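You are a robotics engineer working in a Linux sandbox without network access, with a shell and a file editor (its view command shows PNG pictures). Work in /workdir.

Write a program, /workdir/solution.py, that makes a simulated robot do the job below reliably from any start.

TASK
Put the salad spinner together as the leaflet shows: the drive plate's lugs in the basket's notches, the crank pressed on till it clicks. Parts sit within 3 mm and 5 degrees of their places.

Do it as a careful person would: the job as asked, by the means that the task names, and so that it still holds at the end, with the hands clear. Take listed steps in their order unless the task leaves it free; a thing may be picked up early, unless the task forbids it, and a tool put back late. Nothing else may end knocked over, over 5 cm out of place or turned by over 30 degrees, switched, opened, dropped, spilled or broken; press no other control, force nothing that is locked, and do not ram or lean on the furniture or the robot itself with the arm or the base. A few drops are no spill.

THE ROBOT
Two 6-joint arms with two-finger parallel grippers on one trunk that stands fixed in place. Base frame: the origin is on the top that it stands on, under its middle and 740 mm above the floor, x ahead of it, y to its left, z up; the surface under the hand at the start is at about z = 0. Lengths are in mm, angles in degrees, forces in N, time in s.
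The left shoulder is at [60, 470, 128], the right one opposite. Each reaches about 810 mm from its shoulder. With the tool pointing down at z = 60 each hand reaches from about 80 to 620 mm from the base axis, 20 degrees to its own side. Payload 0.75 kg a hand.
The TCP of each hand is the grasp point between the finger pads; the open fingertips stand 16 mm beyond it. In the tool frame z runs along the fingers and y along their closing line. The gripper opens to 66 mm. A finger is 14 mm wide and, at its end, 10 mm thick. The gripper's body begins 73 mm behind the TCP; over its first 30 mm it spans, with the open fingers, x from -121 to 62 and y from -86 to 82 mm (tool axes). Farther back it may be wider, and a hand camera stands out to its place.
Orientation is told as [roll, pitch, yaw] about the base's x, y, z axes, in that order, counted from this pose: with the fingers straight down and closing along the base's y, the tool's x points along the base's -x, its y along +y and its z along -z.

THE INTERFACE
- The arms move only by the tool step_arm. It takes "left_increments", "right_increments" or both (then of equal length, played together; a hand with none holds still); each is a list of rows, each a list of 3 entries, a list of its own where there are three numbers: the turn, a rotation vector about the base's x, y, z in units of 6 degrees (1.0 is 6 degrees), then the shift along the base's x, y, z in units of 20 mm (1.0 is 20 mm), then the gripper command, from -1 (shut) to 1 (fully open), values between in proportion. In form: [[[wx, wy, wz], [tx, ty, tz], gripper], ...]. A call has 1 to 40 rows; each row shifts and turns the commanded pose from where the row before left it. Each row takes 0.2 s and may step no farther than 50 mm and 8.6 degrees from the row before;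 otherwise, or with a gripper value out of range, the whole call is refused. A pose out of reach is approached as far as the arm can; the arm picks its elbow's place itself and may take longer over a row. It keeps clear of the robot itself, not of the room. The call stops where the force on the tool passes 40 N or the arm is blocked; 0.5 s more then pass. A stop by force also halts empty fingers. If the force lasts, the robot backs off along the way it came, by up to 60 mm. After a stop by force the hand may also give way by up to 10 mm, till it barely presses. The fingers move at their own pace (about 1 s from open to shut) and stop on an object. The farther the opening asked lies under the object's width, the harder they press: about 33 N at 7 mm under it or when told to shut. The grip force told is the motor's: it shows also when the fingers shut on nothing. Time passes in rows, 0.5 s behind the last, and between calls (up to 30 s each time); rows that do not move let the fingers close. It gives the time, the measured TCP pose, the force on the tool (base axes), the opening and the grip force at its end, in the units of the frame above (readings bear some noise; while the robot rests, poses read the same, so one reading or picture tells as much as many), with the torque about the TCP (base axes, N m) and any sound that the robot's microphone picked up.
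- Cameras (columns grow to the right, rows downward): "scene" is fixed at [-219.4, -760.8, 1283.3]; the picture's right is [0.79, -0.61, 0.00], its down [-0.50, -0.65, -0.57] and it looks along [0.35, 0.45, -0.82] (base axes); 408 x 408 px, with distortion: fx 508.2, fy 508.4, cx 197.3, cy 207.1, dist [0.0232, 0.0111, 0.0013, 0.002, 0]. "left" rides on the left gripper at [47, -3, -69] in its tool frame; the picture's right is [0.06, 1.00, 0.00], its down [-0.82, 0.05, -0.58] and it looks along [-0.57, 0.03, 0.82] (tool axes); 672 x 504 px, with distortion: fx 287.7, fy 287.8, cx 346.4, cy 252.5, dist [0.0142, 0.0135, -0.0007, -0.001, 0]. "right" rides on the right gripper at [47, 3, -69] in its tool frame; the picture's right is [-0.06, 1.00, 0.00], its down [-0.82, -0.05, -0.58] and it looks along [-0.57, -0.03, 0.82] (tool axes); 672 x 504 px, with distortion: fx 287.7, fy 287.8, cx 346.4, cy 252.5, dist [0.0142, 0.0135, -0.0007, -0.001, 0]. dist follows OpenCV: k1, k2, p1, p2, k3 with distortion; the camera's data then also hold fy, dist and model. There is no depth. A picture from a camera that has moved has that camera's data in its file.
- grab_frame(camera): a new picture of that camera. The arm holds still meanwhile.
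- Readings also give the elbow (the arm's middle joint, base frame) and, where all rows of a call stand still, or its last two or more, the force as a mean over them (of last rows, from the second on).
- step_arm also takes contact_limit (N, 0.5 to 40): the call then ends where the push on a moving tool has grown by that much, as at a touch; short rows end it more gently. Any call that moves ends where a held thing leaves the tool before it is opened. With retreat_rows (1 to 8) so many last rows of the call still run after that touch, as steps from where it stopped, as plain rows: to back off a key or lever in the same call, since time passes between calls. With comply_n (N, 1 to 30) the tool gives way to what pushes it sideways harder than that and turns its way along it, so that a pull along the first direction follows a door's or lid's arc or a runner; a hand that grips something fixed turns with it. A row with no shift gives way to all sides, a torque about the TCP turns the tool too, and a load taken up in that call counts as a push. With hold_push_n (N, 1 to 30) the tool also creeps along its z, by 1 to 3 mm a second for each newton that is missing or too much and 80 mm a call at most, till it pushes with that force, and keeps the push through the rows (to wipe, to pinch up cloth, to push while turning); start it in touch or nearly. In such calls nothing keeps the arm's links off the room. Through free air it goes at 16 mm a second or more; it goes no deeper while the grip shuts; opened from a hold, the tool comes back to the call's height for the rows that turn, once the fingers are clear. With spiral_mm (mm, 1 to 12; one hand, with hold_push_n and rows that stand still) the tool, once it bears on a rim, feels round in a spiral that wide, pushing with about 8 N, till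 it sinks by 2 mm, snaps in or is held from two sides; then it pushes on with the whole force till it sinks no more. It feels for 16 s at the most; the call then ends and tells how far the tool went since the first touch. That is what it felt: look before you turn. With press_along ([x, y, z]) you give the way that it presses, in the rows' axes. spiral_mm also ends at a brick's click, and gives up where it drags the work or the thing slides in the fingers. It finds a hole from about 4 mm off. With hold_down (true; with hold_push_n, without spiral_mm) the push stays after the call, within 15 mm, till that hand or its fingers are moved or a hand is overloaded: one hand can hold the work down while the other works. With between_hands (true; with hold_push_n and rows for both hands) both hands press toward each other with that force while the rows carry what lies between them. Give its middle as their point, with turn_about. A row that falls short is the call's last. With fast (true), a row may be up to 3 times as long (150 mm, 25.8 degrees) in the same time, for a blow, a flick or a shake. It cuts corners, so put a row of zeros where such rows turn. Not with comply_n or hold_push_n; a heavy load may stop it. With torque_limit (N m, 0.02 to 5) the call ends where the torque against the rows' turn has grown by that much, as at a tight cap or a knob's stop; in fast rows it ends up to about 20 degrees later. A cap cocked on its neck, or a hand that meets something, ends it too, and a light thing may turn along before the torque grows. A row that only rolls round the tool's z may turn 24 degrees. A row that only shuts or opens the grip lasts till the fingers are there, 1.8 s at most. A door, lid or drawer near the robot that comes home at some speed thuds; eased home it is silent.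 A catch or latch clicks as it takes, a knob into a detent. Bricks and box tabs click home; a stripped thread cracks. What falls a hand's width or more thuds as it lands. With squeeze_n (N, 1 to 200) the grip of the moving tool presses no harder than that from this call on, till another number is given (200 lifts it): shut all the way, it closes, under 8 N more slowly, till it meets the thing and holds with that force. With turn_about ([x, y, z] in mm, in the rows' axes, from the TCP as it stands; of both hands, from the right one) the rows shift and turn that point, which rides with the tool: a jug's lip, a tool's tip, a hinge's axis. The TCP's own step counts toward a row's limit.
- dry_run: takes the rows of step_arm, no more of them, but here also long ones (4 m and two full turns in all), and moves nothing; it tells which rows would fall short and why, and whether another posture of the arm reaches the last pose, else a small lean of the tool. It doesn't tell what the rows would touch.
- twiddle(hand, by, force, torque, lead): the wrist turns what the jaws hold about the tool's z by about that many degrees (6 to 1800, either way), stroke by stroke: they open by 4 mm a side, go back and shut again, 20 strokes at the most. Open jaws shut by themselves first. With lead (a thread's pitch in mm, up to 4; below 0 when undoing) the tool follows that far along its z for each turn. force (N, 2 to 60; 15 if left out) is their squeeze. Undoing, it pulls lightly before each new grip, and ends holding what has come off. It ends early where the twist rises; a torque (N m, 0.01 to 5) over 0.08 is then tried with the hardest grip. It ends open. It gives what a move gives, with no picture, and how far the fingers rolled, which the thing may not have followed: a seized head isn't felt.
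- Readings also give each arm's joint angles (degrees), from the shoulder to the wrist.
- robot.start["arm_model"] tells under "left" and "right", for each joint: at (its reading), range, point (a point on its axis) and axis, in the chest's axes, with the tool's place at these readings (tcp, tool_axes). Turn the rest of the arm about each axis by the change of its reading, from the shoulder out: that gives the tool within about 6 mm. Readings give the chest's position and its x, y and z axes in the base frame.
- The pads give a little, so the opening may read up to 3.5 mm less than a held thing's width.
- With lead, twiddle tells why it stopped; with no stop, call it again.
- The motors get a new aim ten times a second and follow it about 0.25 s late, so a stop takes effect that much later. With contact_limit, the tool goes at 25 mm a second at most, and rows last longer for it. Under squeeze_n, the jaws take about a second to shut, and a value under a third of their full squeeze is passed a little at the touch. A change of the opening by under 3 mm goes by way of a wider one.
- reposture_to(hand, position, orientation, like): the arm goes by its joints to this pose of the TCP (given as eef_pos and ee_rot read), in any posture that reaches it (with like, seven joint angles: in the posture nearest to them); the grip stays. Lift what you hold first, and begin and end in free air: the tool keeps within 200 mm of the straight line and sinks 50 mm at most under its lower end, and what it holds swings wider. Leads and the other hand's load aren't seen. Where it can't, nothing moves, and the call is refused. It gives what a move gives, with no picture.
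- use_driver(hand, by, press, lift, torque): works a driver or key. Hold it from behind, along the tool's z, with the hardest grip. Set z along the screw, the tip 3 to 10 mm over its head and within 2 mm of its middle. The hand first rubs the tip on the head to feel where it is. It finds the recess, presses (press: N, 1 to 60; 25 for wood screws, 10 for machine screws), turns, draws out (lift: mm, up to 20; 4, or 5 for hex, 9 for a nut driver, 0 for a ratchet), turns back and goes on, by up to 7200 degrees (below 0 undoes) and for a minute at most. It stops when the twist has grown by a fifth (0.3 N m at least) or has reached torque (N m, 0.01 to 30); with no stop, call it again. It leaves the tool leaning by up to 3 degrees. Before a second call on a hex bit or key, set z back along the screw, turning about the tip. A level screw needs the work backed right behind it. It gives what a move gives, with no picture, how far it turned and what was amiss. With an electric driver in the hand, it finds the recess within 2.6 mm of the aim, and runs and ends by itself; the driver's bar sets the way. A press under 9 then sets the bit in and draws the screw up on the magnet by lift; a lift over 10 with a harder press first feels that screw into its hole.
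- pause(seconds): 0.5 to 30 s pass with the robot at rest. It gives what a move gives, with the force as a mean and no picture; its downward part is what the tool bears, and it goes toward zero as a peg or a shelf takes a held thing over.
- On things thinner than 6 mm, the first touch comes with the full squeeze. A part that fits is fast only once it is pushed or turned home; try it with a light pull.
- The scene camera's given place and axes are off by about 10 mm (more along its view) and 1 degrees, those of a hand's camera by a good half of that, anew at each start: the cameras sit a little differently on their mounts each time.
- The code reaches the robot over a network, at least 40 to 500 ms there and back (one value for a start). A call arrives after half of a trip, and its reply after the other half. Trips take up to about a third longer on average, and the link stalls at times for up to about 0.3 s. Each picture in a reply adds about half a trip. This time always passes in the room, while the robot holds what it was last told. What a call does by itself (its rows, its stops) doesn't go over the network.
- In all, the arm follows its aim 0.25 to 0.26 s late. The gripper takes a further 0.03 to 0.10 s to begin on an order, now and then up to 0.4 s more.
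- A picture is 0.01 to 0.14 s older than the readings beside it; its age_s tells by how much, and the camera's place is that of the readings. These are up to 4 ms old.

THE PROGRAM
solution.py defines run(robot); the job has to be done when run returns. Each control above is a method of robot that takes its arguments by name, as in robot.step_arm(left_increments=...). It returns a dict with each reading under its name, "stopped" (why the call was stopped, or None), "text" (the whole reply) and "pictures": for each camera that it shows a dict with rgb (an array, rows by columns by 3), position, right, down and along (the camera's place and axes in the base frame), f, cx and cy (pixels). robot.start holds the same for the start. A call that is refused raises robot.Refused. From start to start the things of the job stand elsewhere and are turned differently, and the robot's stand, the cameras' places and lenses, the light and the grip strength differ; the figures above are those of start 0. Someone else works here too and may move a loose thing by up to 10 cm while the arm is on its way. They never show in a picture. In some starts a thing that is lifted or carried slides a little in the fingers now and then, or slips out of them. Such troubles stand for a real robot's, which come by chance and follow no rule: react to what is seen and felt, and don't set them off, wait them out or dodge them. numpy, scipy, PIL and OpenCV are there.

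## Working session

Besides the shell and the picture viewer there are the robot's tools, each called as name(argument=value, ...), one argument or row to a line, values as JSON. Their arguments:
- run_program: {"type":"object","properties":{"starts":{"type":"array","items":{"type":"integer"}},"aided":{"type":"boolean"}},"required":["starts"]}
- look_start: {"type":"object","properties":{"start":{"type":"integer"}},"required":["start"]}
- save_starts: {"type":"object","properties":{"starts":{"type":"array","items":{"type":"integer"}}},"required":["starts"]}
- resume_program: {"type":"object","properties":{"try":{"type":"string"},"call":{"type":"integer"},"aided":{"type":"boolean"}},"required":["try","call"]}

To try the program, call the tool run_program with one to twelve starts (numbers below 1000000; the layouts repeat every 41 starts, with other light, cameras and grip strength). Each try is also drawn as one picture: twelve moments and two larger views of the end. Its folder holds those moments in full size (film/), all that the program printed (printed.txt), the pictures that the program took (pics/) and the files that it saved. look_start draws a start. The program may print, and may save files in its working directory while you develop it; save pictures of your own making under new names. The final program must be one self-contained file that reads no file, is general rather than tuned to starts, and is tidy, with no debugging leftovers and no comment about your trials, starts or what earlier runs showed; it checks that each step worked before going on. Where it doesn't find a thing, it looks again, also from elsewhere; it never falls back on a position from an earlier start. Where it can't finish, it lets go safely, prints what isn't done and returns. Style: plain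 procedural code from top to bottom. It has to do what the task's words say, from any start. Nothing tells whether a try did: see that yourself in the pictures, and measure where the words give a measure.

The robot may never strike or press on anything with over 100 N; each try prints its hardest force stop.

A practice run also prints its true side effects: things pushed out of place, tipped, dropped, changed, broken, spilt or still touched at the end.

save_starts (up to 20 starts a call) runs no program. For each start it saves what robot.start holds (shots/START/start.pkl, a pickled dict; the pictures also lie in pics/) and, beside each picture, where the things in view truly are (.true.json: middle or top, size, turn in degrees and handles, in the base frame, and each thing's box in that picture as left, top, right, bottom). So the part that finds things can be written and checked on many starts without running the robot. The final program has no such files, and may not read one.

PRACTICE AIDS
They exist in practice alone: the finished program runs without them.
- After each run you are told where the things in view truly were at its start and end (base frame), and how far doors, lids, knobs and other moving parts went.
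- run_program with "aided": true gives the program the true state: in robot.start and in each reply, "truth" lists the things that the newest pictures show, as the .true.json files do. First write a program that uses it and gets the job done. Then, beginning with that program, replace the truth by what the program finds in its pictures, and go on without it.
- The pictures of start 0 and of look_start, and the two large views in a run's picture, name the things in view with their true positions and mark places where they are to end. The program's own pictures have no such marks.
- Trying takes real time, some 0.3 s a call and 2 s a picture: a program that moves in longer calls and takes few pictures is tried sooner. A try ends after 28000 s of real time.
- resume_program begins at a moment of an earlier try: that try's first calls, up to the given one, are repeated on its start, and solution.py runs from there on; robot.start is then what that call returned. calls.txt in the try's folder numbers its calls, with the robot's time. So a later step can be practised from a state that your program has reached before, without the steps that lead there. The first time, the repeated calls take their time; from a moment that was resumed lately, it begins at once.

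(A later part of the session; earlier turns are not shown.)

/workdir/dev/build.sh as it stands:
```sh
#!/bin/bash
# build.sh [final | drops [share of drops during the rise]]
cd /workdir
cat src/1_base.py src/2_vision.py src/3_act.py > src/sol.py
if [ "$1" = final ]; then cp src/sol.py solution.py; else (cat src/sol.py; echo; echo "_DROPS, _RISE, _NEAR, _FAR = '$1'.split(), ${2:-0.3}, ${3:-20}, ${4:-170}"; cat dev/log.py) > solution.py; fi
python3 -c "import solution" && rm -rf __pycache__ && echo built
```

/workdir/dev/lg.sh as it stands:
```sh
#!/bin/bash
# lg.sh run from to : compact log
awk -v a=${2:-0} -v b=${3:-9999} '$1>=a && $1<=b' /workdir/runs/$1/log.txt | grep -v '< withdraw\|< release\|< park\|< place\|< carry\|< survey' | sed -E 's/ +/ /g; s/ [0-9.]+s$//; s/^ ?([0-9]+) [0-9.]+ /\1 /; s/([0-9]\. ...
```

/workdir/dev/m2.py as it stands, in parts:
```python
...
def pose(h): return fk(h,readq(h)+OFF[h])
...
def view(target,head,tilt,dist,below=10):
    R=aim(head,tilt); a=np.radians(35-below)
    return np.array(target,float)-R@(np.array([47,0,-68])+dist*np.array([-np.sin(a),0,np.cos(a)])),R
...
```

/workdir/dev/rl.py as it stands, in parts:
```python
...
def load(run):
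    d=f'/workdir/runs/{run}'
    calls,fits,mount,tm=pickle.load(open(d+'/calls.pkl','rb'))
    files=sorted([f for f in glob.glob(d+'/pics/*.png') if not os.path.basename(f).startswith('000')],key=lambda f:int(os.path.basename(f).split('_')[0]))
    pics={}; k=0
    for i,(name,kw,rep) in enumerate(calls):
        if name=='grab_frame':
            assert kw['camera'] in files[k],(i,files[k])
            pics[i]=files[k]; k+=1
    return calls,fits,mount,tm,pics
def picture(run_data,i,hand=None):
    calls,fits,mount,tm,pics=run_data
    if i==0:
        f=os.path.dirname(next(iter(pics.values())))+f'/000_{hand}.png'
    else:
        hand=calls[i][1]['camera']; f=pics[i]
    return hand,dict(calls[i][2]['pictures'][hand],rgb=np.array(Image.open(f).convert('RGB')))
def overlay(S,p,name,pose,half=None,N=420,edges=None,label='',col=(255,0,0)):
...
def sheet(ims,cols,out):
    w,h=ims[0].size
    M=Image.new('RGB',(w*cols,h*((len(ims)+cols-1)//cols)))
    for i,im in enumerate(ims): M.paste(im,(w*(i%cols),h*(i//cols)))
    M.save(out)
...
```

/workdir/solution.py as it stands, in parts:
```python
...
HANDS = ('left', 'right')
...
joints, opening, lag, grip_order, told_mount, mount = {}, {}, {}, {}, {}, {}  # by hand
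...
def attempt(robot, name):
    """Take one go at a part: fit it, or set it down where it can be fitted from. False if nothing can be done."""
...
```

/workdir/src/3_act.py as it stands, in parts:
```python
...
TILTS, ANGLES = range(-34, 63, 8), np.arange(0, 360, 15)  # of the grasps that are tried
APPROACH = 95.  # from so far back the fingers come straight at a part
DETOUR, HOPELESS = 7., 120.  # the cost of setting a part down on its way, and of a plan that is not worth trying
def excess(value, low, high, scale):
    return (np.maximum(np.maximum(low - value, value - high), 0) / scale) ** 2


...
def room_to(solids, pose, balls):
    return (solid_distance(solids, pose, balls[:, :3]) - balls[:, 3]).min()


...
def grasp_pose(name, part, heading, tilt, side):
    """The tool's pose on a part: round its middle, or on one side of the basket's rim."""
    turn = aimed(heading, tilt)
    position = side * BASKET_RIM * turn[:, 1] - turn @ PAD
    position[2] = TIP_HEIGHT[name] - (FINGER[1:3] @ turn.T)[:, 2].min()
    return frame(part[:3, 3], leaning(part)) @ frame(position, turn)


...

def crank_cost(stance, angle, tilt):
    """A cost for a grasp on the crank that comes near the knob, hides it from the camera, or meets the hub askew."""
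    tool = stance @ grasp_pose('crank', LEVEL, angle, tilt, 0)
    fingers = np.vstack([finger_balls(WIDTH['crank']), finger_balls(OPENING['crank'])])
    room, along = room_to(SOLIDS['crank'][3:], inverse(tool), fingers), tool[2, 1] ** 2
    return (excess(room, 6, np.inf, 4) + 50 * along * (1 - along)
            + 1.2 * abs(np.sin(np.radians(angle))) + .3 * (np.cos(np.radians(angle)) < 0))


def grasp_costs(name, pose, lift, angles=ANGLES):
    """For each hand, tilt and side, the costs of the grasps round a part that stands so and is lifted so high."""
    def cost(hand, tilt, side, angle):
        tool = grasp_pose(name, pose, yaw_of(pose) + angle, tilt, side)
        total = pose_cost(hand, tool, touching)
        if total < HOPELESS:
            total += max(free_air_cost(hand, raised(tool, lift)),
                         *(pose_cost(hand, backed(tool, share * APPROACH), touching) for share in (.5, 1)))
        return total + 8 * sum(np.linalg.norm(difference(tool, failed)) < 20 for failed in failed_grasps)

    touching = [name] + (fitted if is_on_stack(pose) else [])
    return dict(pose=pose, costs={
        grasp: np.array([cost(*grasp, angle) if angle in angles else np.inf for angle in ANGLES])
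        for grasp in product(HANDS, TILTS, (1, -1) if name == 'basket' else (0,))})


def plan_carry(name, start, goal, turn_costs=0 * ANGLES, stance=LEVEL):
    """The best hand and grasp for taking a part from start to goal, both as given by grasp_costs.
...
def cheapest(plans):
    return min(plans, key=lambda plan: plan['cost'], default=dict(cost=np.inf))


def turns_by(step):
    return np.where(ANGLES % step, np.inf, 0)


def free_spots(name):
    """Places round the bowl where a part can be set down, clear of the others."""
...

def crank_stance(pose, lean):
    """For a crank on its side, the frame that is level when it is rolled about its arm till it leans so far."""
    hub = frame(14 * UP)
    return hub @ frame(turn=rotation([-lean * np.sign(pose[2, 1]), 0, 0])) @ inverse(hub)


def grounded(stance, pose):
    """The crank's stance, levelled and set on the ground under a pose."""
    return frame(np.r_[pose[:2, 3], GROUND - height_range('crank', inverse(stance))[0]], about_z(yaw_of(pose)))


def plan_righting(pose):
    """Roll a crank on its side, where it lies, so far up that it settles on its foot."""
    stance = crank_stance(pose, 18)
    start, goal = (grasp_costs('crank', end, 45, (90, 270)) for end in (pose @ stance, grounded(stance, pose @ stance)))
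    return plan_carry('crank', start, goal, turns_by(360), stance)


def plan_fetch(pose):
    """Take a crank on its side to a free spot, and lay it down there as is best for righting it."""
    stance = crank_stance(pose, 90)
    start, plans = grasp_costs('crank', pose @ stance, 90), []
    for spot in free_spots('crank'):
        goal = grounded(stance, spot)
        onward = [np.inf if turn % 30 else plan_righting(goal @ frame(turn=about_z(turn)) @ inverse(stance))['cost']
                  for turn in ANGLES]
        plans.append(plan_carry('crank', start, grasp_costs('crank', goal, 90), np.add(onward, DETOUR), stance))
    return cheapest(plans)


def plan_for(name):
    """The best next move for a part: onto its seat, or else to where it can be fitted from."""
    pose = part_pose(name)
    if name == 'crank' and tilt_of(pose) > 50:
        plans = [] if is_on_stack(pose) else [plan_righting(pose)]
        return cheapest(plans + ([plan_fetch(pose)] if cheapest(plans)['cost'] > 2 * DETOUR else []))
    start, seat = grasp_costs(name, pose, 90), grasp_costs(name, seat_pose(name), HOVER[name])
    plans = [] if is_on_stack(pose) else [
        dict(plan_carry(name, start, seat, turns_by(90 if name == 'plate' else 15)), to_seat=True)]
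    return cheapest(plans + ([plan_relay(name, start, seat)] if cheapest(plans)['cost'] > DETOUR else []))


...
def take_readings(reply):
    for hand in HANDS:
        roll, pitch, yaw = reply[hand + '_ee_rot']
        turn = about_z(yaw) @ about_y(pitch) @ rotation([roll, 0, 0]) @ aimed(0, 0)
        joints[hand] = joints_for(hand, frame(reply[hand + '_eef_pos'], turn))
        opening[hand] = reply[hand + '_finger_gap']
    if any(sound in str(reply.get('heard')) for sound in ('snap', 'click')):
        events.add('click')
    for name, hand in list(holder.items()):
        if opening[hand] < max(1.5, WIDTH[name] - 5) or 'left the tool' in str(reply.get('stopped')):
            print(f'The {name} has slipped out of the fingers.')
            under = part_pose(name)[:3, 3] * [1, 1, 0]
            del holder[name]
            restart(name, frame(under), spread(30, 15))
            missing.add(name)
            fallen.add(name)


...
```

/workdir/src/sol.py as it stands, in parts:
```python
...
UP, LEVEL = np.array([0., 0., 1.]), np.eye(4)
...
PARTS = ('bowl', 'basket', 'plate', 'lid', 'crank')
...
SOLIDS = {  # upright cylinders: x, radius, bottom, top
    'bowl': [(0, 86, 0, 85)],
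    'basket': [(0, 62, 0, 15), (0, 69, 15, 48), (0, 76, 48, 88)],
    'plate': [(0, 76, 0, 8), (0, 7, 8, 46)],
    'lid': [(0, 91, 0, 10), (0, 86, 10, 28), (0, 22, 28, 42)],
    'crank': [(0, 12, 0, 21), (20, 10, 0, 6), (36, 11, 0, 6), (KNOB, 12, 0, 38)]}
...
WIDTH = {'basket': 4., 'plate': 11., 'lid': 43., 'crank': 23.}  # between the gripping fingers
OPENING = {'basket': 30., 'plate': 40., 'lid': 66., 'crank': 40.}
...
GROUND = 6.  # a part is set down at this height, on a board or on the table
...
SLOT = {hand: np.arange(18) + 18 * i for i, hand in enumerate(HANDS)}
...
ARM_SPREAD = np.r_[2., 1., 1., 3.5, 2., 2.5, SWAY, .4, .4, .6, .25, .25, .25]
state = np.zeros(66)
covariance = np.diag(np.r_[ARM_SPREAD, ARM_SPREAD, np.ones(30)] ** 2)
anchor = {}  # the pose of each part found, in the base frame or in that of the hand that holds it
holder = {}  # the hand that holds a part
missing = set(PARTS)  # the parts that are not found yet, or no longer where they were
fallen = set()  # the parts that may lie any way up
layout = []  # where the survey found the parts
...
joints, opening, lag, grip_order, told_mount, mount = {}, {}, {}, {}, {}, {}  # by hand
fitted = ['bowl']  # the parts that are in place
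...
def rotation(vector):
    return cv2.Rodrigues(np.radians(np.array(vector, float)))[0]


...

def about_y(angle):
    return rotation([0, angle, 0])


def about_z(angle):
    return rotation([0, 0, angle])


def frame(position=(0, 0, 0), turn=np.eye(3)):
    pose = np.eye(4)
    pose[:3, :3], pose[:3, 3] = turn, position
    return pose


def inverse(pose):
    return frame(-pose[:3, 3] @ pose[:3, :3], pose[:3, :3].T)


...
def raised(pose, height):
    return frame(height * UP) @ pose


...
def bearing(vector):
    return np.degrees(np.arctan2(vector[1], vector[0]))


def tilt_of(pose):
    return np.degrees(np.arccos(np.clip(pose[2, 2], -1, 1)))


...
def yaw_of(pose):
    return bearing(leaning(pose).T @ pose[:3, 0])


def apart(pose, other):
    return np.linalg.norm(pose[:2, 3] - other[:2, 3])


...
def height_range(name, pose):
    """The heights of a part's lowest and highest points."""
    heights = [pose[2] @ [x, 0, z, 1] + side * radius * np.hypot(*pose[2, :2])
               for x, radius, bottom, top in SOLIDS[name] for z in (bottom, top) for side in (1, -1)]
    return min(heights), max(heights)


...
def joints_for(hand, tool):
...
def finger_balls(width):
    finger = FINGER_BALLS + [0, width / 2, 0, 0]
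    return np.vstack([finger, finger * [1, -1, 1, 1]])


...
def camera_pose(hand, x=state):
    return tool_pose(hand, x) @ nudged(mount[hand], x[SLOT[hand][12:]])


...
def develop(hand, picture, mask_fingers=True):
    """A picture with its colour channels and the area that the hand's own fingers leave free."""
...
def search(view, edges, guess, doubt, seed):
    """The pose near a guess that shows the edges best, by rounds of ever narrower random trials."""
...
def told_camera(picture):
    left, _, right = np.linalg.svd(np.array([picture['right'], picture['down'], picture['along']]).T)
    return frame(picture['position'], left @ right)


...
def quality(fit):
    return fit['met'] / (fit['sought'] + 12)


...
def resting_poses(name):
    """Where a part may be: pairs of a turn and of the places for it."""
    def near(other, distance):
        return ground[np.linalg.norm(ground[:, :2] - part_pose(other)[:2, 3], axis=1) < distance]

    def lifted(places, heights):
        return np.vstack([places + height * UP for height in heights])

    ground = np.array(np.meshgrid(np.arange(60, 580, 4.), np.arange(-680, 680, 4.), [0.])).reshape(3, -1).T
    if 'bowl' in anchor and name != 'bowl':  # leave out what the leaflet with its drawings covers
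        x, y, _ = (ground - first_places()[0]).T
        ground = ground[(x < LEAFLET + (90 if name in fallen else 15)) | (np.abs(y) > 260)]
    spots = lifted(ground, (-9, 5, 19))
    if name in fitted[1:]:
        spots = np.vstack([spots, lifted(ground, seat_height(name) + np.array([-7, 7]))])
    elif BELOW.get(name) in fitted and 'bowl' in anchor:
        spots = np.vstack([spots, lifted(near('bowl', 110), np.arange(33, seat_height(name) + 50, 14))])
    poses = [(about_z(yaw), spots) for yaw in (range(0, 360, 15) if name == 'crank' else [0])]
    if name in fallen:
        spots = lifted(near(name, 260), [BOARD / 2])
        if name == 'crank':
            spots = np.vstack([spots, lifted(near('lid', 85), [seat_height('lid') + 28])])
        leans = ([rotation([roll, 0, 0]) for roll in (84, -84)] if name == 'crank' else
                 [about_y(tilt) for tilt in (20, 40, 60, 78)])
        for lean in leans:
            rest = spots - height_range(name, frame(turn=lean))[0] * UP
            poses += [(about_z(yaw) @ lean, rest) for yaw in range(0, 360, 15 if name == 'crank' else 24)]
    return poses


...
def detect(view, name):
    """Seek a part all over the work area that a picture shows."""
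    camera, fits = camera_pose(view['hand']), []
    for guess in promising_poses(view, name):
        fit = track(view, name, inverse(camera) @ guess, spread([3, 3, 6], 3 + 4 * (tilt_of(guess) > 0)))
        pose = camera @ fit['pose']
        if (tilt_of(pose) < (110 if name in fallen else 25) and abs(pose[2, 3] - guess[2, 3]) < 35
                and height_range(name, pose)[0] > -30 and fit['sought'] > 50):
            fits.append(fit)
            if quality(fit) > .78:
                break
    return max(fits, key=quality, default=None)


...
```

```bash
cd /workdir; python3 - <<'E'
p='src/3_act.py'; s=open(p).read()
a=s.index("def crank_cost("); b=s.index("def grasp_costs(")
s=s[:a]+'''def crank_cost(stance, angle, tilt):
    """A cost for a grasp on the crank's hub that meets it askew, grazes the rest, or hides that from the camera."""
    tool = stance @ grasp_pose('crank', LEVEL, angle, tilt, 0)
    fingers = np.vstack([finger_balls(WIDTH['crank']), finger_balls(OPENING['crank'])])
    to_arm, to_knob = (room_to(solids, inverse(tool), fingers) for solids in (SOLIDS['crank'][1:3], SOLIDS['crank'][3:]))
    along = tool[2, 1] ** 2
    return (excess(to_arm, 0, np.inf, .7) + excess(to_knob, 6, np.inf, 4) + 50 * along * (1 - along)
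            + 1.2 * abs(np.sin(np.radians(angle))) + .3 * (np.cos(np.radians(angle)) < 0))


'''+s[b:]
a=s.index("def crank_stance("); b=s.index("def plan_for(")
s=s[:a]+'''def crank_stance(pose, lean):
    """For a lying crank, the frame that is level when it is rolled about its arm till it leans so far."""
    hub = frame((14 if lean < 180 else 10.5) * UP)
    return hub @ frame(turn=about_x(-np.copysign(lean, pose[2, 1]))) @ inverse(hub)


def grounded(stance, pose, roll=0):
    """The crank's stance, levelled, rolled and set on the ground under a pose."""
    rolled = frame(turn=about_x(roll))
    height = GROUND - height_range('crank', rolled @ inverse(stance))[0]
    return frame(np.r_[pose[:2, 3], height], about_z(yaw_of(pose))) @ rolled


def plan_righting(pose):
    """Roll a lying crank about its arm, so far that it settles on its foot or, if upside down, on its side."""
    lean, angles, rolls = (18, (90, 270), [0]) if tilt_of(pose) < UPSIDE_DOWN else (180, (0, 180), [35, -35])
    stance = crank_stance(pose, lean)
    start = grasp_costs('crank', pose @ stance, 45, angles)
    goals = [grasp_costs('crank', grounded(stance, pose @ stance, roll), 45, angles) for roll in rolls]
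    return cheapest(plan_carry('crank', start, goal, turns_by(360), stance) for goal in goals)


def plan_fetch(pose):
    """Take a lying crank to a free spot, and lay it down there as is best for righting it."""
    stance = crank_stance(pose, 90 if tilt_of(pose) < UPSIDE_DOWN else 180)
    start, plans = grasp_costs('crank', pose @ stance, 90), []
    for spot in free_spots('crank'):
        goal = grounded(stance, spot)
        onward = [np.inf if turn % 30 else plan_righting(goal @ frame(turn=about_z(turn)) @ inverse(stance))['cost']
                  for turn in ANGLES]
        plans.append(plan_carry('crank', start, grasp_costs('crank', goal, 90), np.add(onward, DETOUR), stance))
    return cheapest(plans)


'''+s[b:]
s=s.replace("if name == 'crank' and tilt_of(pose) > 50:","if name == 'crank' and tilt_of(pose) > ON_ITS_SIDE:")
s=s.replace("APPROACH = 95.  #","ON_ITS_SIDE, UPSIDE_DOWN = 45., 130.  # the crank, when it leans by more than this\nAPPROACH = 95.  #")
s=s.replace("about_z(yaw) @ about_y(pitch) @ rotation([roll, 0, 0]) @","about_z(yaw) @ about_y(pitch) @ about_x(roll) @")
open(p,'w').write(s)
p='src/1_base.py'; s=open(p).read()
s=s.replace("def about_y(angle):","def about_x(angle):\n    return rotation([angle, 0, 0])\n\n\ndef about_y(angle):")
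open(p,'w').write(s)
p='src/2_vision.py'; s=open(p).read()
s=s.replace("""        leans = ([rotation([roll, 0, 0]) for roll in (84, -84)] if name == 'crank' else
""","""        leans = ([about_x(84), about_x(-84), about_y(-17) @ about_x(180)] if name == 'crank' else
""")
s=s.replace("""        if (tilt_of(pose) < (110 if name in fallen else 25) and abs""","""        if (tilt_of(pose) < steepest and abs""")
s=s.replace("""    camera, fits = camera_pose(view['hand']), []
""","""    camera, fits = camera_pose(view['hand']), []
    steepest = 25 if name not in fallen else 180 if name == 'crank' else 110
""")
open(p,'w').write(s)
E
dev/build.sh "crank crank"
cat > dev/replay.py <<'E'
import sys,re,time; sys.path.insert(0,'/workdir/dev')
from rl import *
import sol as S
from sol import *
def restore(run,D=None):
    D=D or load(run); S.mount.update(D[2]); S.told_mount.update(D[3])
    L=open(f'/workdir/runs/{run}/log.txt').read().splitlines()
    state[:]=0; anchor.clear(); missing.clear(); fitted[:]=PARTS[:4]; holder.clear(); layout.clear()
    covariance[:]=np.diag(np.r_[ARM_SPREAD*.15,ARM_SPREAD*.15,np.ones(30)*.5]**2)
    for l in L:
        w=l.split()
        if len(w)>4 and w[3]=='errors': state[SLOT[w[2]]]=np.array(re.search(r'\[(.*)\]',l).group(1).split(),float)
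        if len(w)>4 and w[2]=='END':
            v=re.search(r'\(([^ ]*) ([^ ]*) ([^ ]*) y([^ ]*) t',l).groups(); anchor[w[3]]=frame(np.array(v[:3],float),about_z(float(v[3])))
    b=anchor['bowl'][:3,3]; layout.extend([b,b+[-30,220,0],b+[-20,-200,0],b+[0,-440,0],b+[0,420,0]])
    return D
def view_at(D,i):
    take_readings(D[0][i-1][2]); h,p=picture(D,i)
    joints[h]=joints_for(h,told_camera(p)@inverse(told_mount[h]))
    return develop(h,p)
def P(p): return '(%.0f %.0f %.0f y%.0f t%.0f)'%(*p[:3,3],bearing(p[:3,0]),tilt_of(p))
if __name__=='__main__':
    run=sys.argv[1]; D=restore(run); ims=[]
    fallen.add('crank'); missing.add('crank'); anchor['crank']=raised(anchor['bowl'],0)@frame([0,90,0])
    for i in range(int(sys.argv[2]),int(sys.argv[3])+1):
        if D[0][i][0]!='grab_frame': continue
        v=view_at(D,i); t0=time.process_time(); f=detect(v,'crank')
        if f is None: print(i,v['hand'],None); continue
        print(i,v['hand'],'%.2f/%d'%(quality(f),f['sought']),P(camera_pose(v['hand'])@f['pose']),'%.0fs'%(time.process_time()-t0),flush=True)
        ims.append(overlay(S,v,'crank',f['pose'],N=300,label='%d %.2f'%(i,quality(f))))
    sheet(ims[:12],4,'/tmp/a_%s.png'%run)
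E
(python3 dev/replay.py 025_start23 140 170 > /tmp/r1.txt & python3 dev/replay.py 025_start2 197 228 > /tmp/r2.txt; wait); cat /tmp/r1.txt; echo; cat /tmp/r2.txt
```

```text
built
140 left 0.27/58 (243 117 115 y125 t77) 3s
142 right 0.45/74 (463 189 1 y72 t87) 2s
145 right 0.36/69 (175 207 39 y-114 t23) 3s
147 left 0.51/63 (228 186 139 y-86 t12) 3s
149 right 0.70/93 (138 310 28 y34 t159) 4s
151 left 0.51/58 (460 -34 16 y-62 t22) 3s
153 left 0.75/72 (139 308 26 y35 t160) 3s
155 right 0.33/84 (466 54 -21 y30 t15) 2s
157 left 0.23/62 (249 123 109 y-39 t14) 3s
159 left 0.25/51 (246 124 123 y-136 t4) 3s
161 left 0.49/99 (483 136 1 y-100 t105) 3s
163 left 0.56/58 (463 -12 15 y-44 t34) 2s
165 left 0.21/87 (224 219 62 y-17 t7) 2s
167 left 0.70/86 (138 305 20 y34 t162) 3s
169 right 0.27/92 (284 119 10 y35 t170) 3s

197 left 0.68/87 (167 79 19 y14 t164) 3s
199 right 0.60/90 (167 82 24 y-6 t137) 3s
201 left 0.82/94 (169 79 21 y13 t165) 3s
203 left 0.80/91 (170 81 22 y13 t165) 1s
206 left 0.47/63 (228 93 13 y-168 t5) 3s
212 left 0.80/89 (169 81 23 y13 t166) 1s
214 left 0.86/90 (169 81 22 y14 t164) 2s
216 right 0.65/90 (166 82 19 y-3 t145) 3s
218 left 0.70/90 (169 81 23 y14 t164) 3s
220 left 0.86/94 (169 80 22 y12 t166) 1s
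222 left 0.83/91 (169 82 23 y13 t165) 1s
225 left 0.76/90 (169 82 23 y14 t164) 3s
227 left 0.79/83 (169 81 23 y14 t163) 1s
```

```bash
cd /workdir; cat > dev/resume.py <<'E'
"""resume.py RUN [drops]: a dev build that goes on with a fallen crank from the state at the end of RUN"""
import sys,subprocess; sys.path.insert(0,'/workdir/dev')
subprocess.run(['dev/build.sh']+sys.argv[2:3],check=True)
from replay import *
import pickle,base64
restore(sys.argv[1])
blob=base64.b64encode(pickle.dumps((state.tolist(),covariance.tolist(),*({k:v.tolist() for k,v in d.items()} for d in (anchor,mount,told_mount)),[x.tolist() for x in layout]))).decode()
open('solution.py','a').write(f'''

def _run(robot):
    import base64
    state[:], covariance[:], a, m, t, l = _pk.loads(base64.b64decode('{blob}'))
    for d, v in ((anchor, a), (mount, m), (told_mount, t)):
        d.update({{k: np.array(x) for k, x in v.items()}})
    layout.extend(np.array(l))
    fitted[:] = PARTS[:4]
    missing.clear(); missing.add('crank'); fallen.add('crank')
    anchor['crank'] = anchor['bowl'] @ frame([0, 90, 0])
    take_readings(robot.start)
    for hand in HANDS:
        lag[hand], grip_order[hand] = np.zeros(6), 1.
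    for _ in range(20):
        if len(fitted) == len(PARTS) or not attempt(robot, PARTS[len(fitted)]):
            break
    print('fitted', fitted)
''')
E
python3 dev/resume.py 025_start2 && sed -n 193,200p runs/025_start2/calls.txt
```

```text
built
193 317.9 s step_arm
194 319.1 s step_arm
195 320.6 s step_arm
196 322.4 s step_arm
197 324.9 s step_arm
198 329.1 s step_arm
199 329.4 s grab_frame
200 337.7 s step_arm
```

resume_program(
  try="025_start2",
  call=197,
  aided=true,
)

```text
start 2: the program ran to its end; ended at 565 s after 117 calls; force stops 0; side effects: none; picture: runs/026_start2/film.png
truly, at the start (base frame, mm): spinner bowl middle [302.0, 27.0, 43.0], turned -86.0 degrees; spinner basket middle [335.0, 242.0, 52.0], turned 4.0 degrees; drive plate middle [306.0, -170.0, 31.0], turned -94.0 degrees; spinner lid middle [296.0, -452.0, 29.0], turned -175.0 degrees; spinner crank middle [294.0, 423.0, 27.0], turned 48.0 degrees; cream cutting board middle [307.0, 287.0, 4.0], turned -90.0 degrees; blue cutting board middle [310.0, -295.0, 4.0], turned -90.0 degrees; salad spinner leaflet middle [560.0, 63.0, 133.0], turned -87.0 degrees
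truly, at the end (base frame, mm): spinner bowl middle [299.0, 23.0, 43.0], turned -87.0 degrees; spinner basket middle [299.0, 23.0, 51.0], turned 2.0 degrees; spinner lid middle [299.0, 22.0, 99.0], turned -161.0 degrees; spinner crank middle [279.0, 41.0, 140.0], turned 48.0 degrees; salad spinner leaflet middle [560.0, 63.0, 133.0], turned -87.0 degrees; blue cutting board middle [310.0, -295.0, 4.0], turned -90.0 degrees; cream cutting board middle [307.0, 287.0, 4.0], turned -90.0 degrees
The crank is in place.
fitted ['bowl', 'basket', 'plate', 'lid', 'crank']
```

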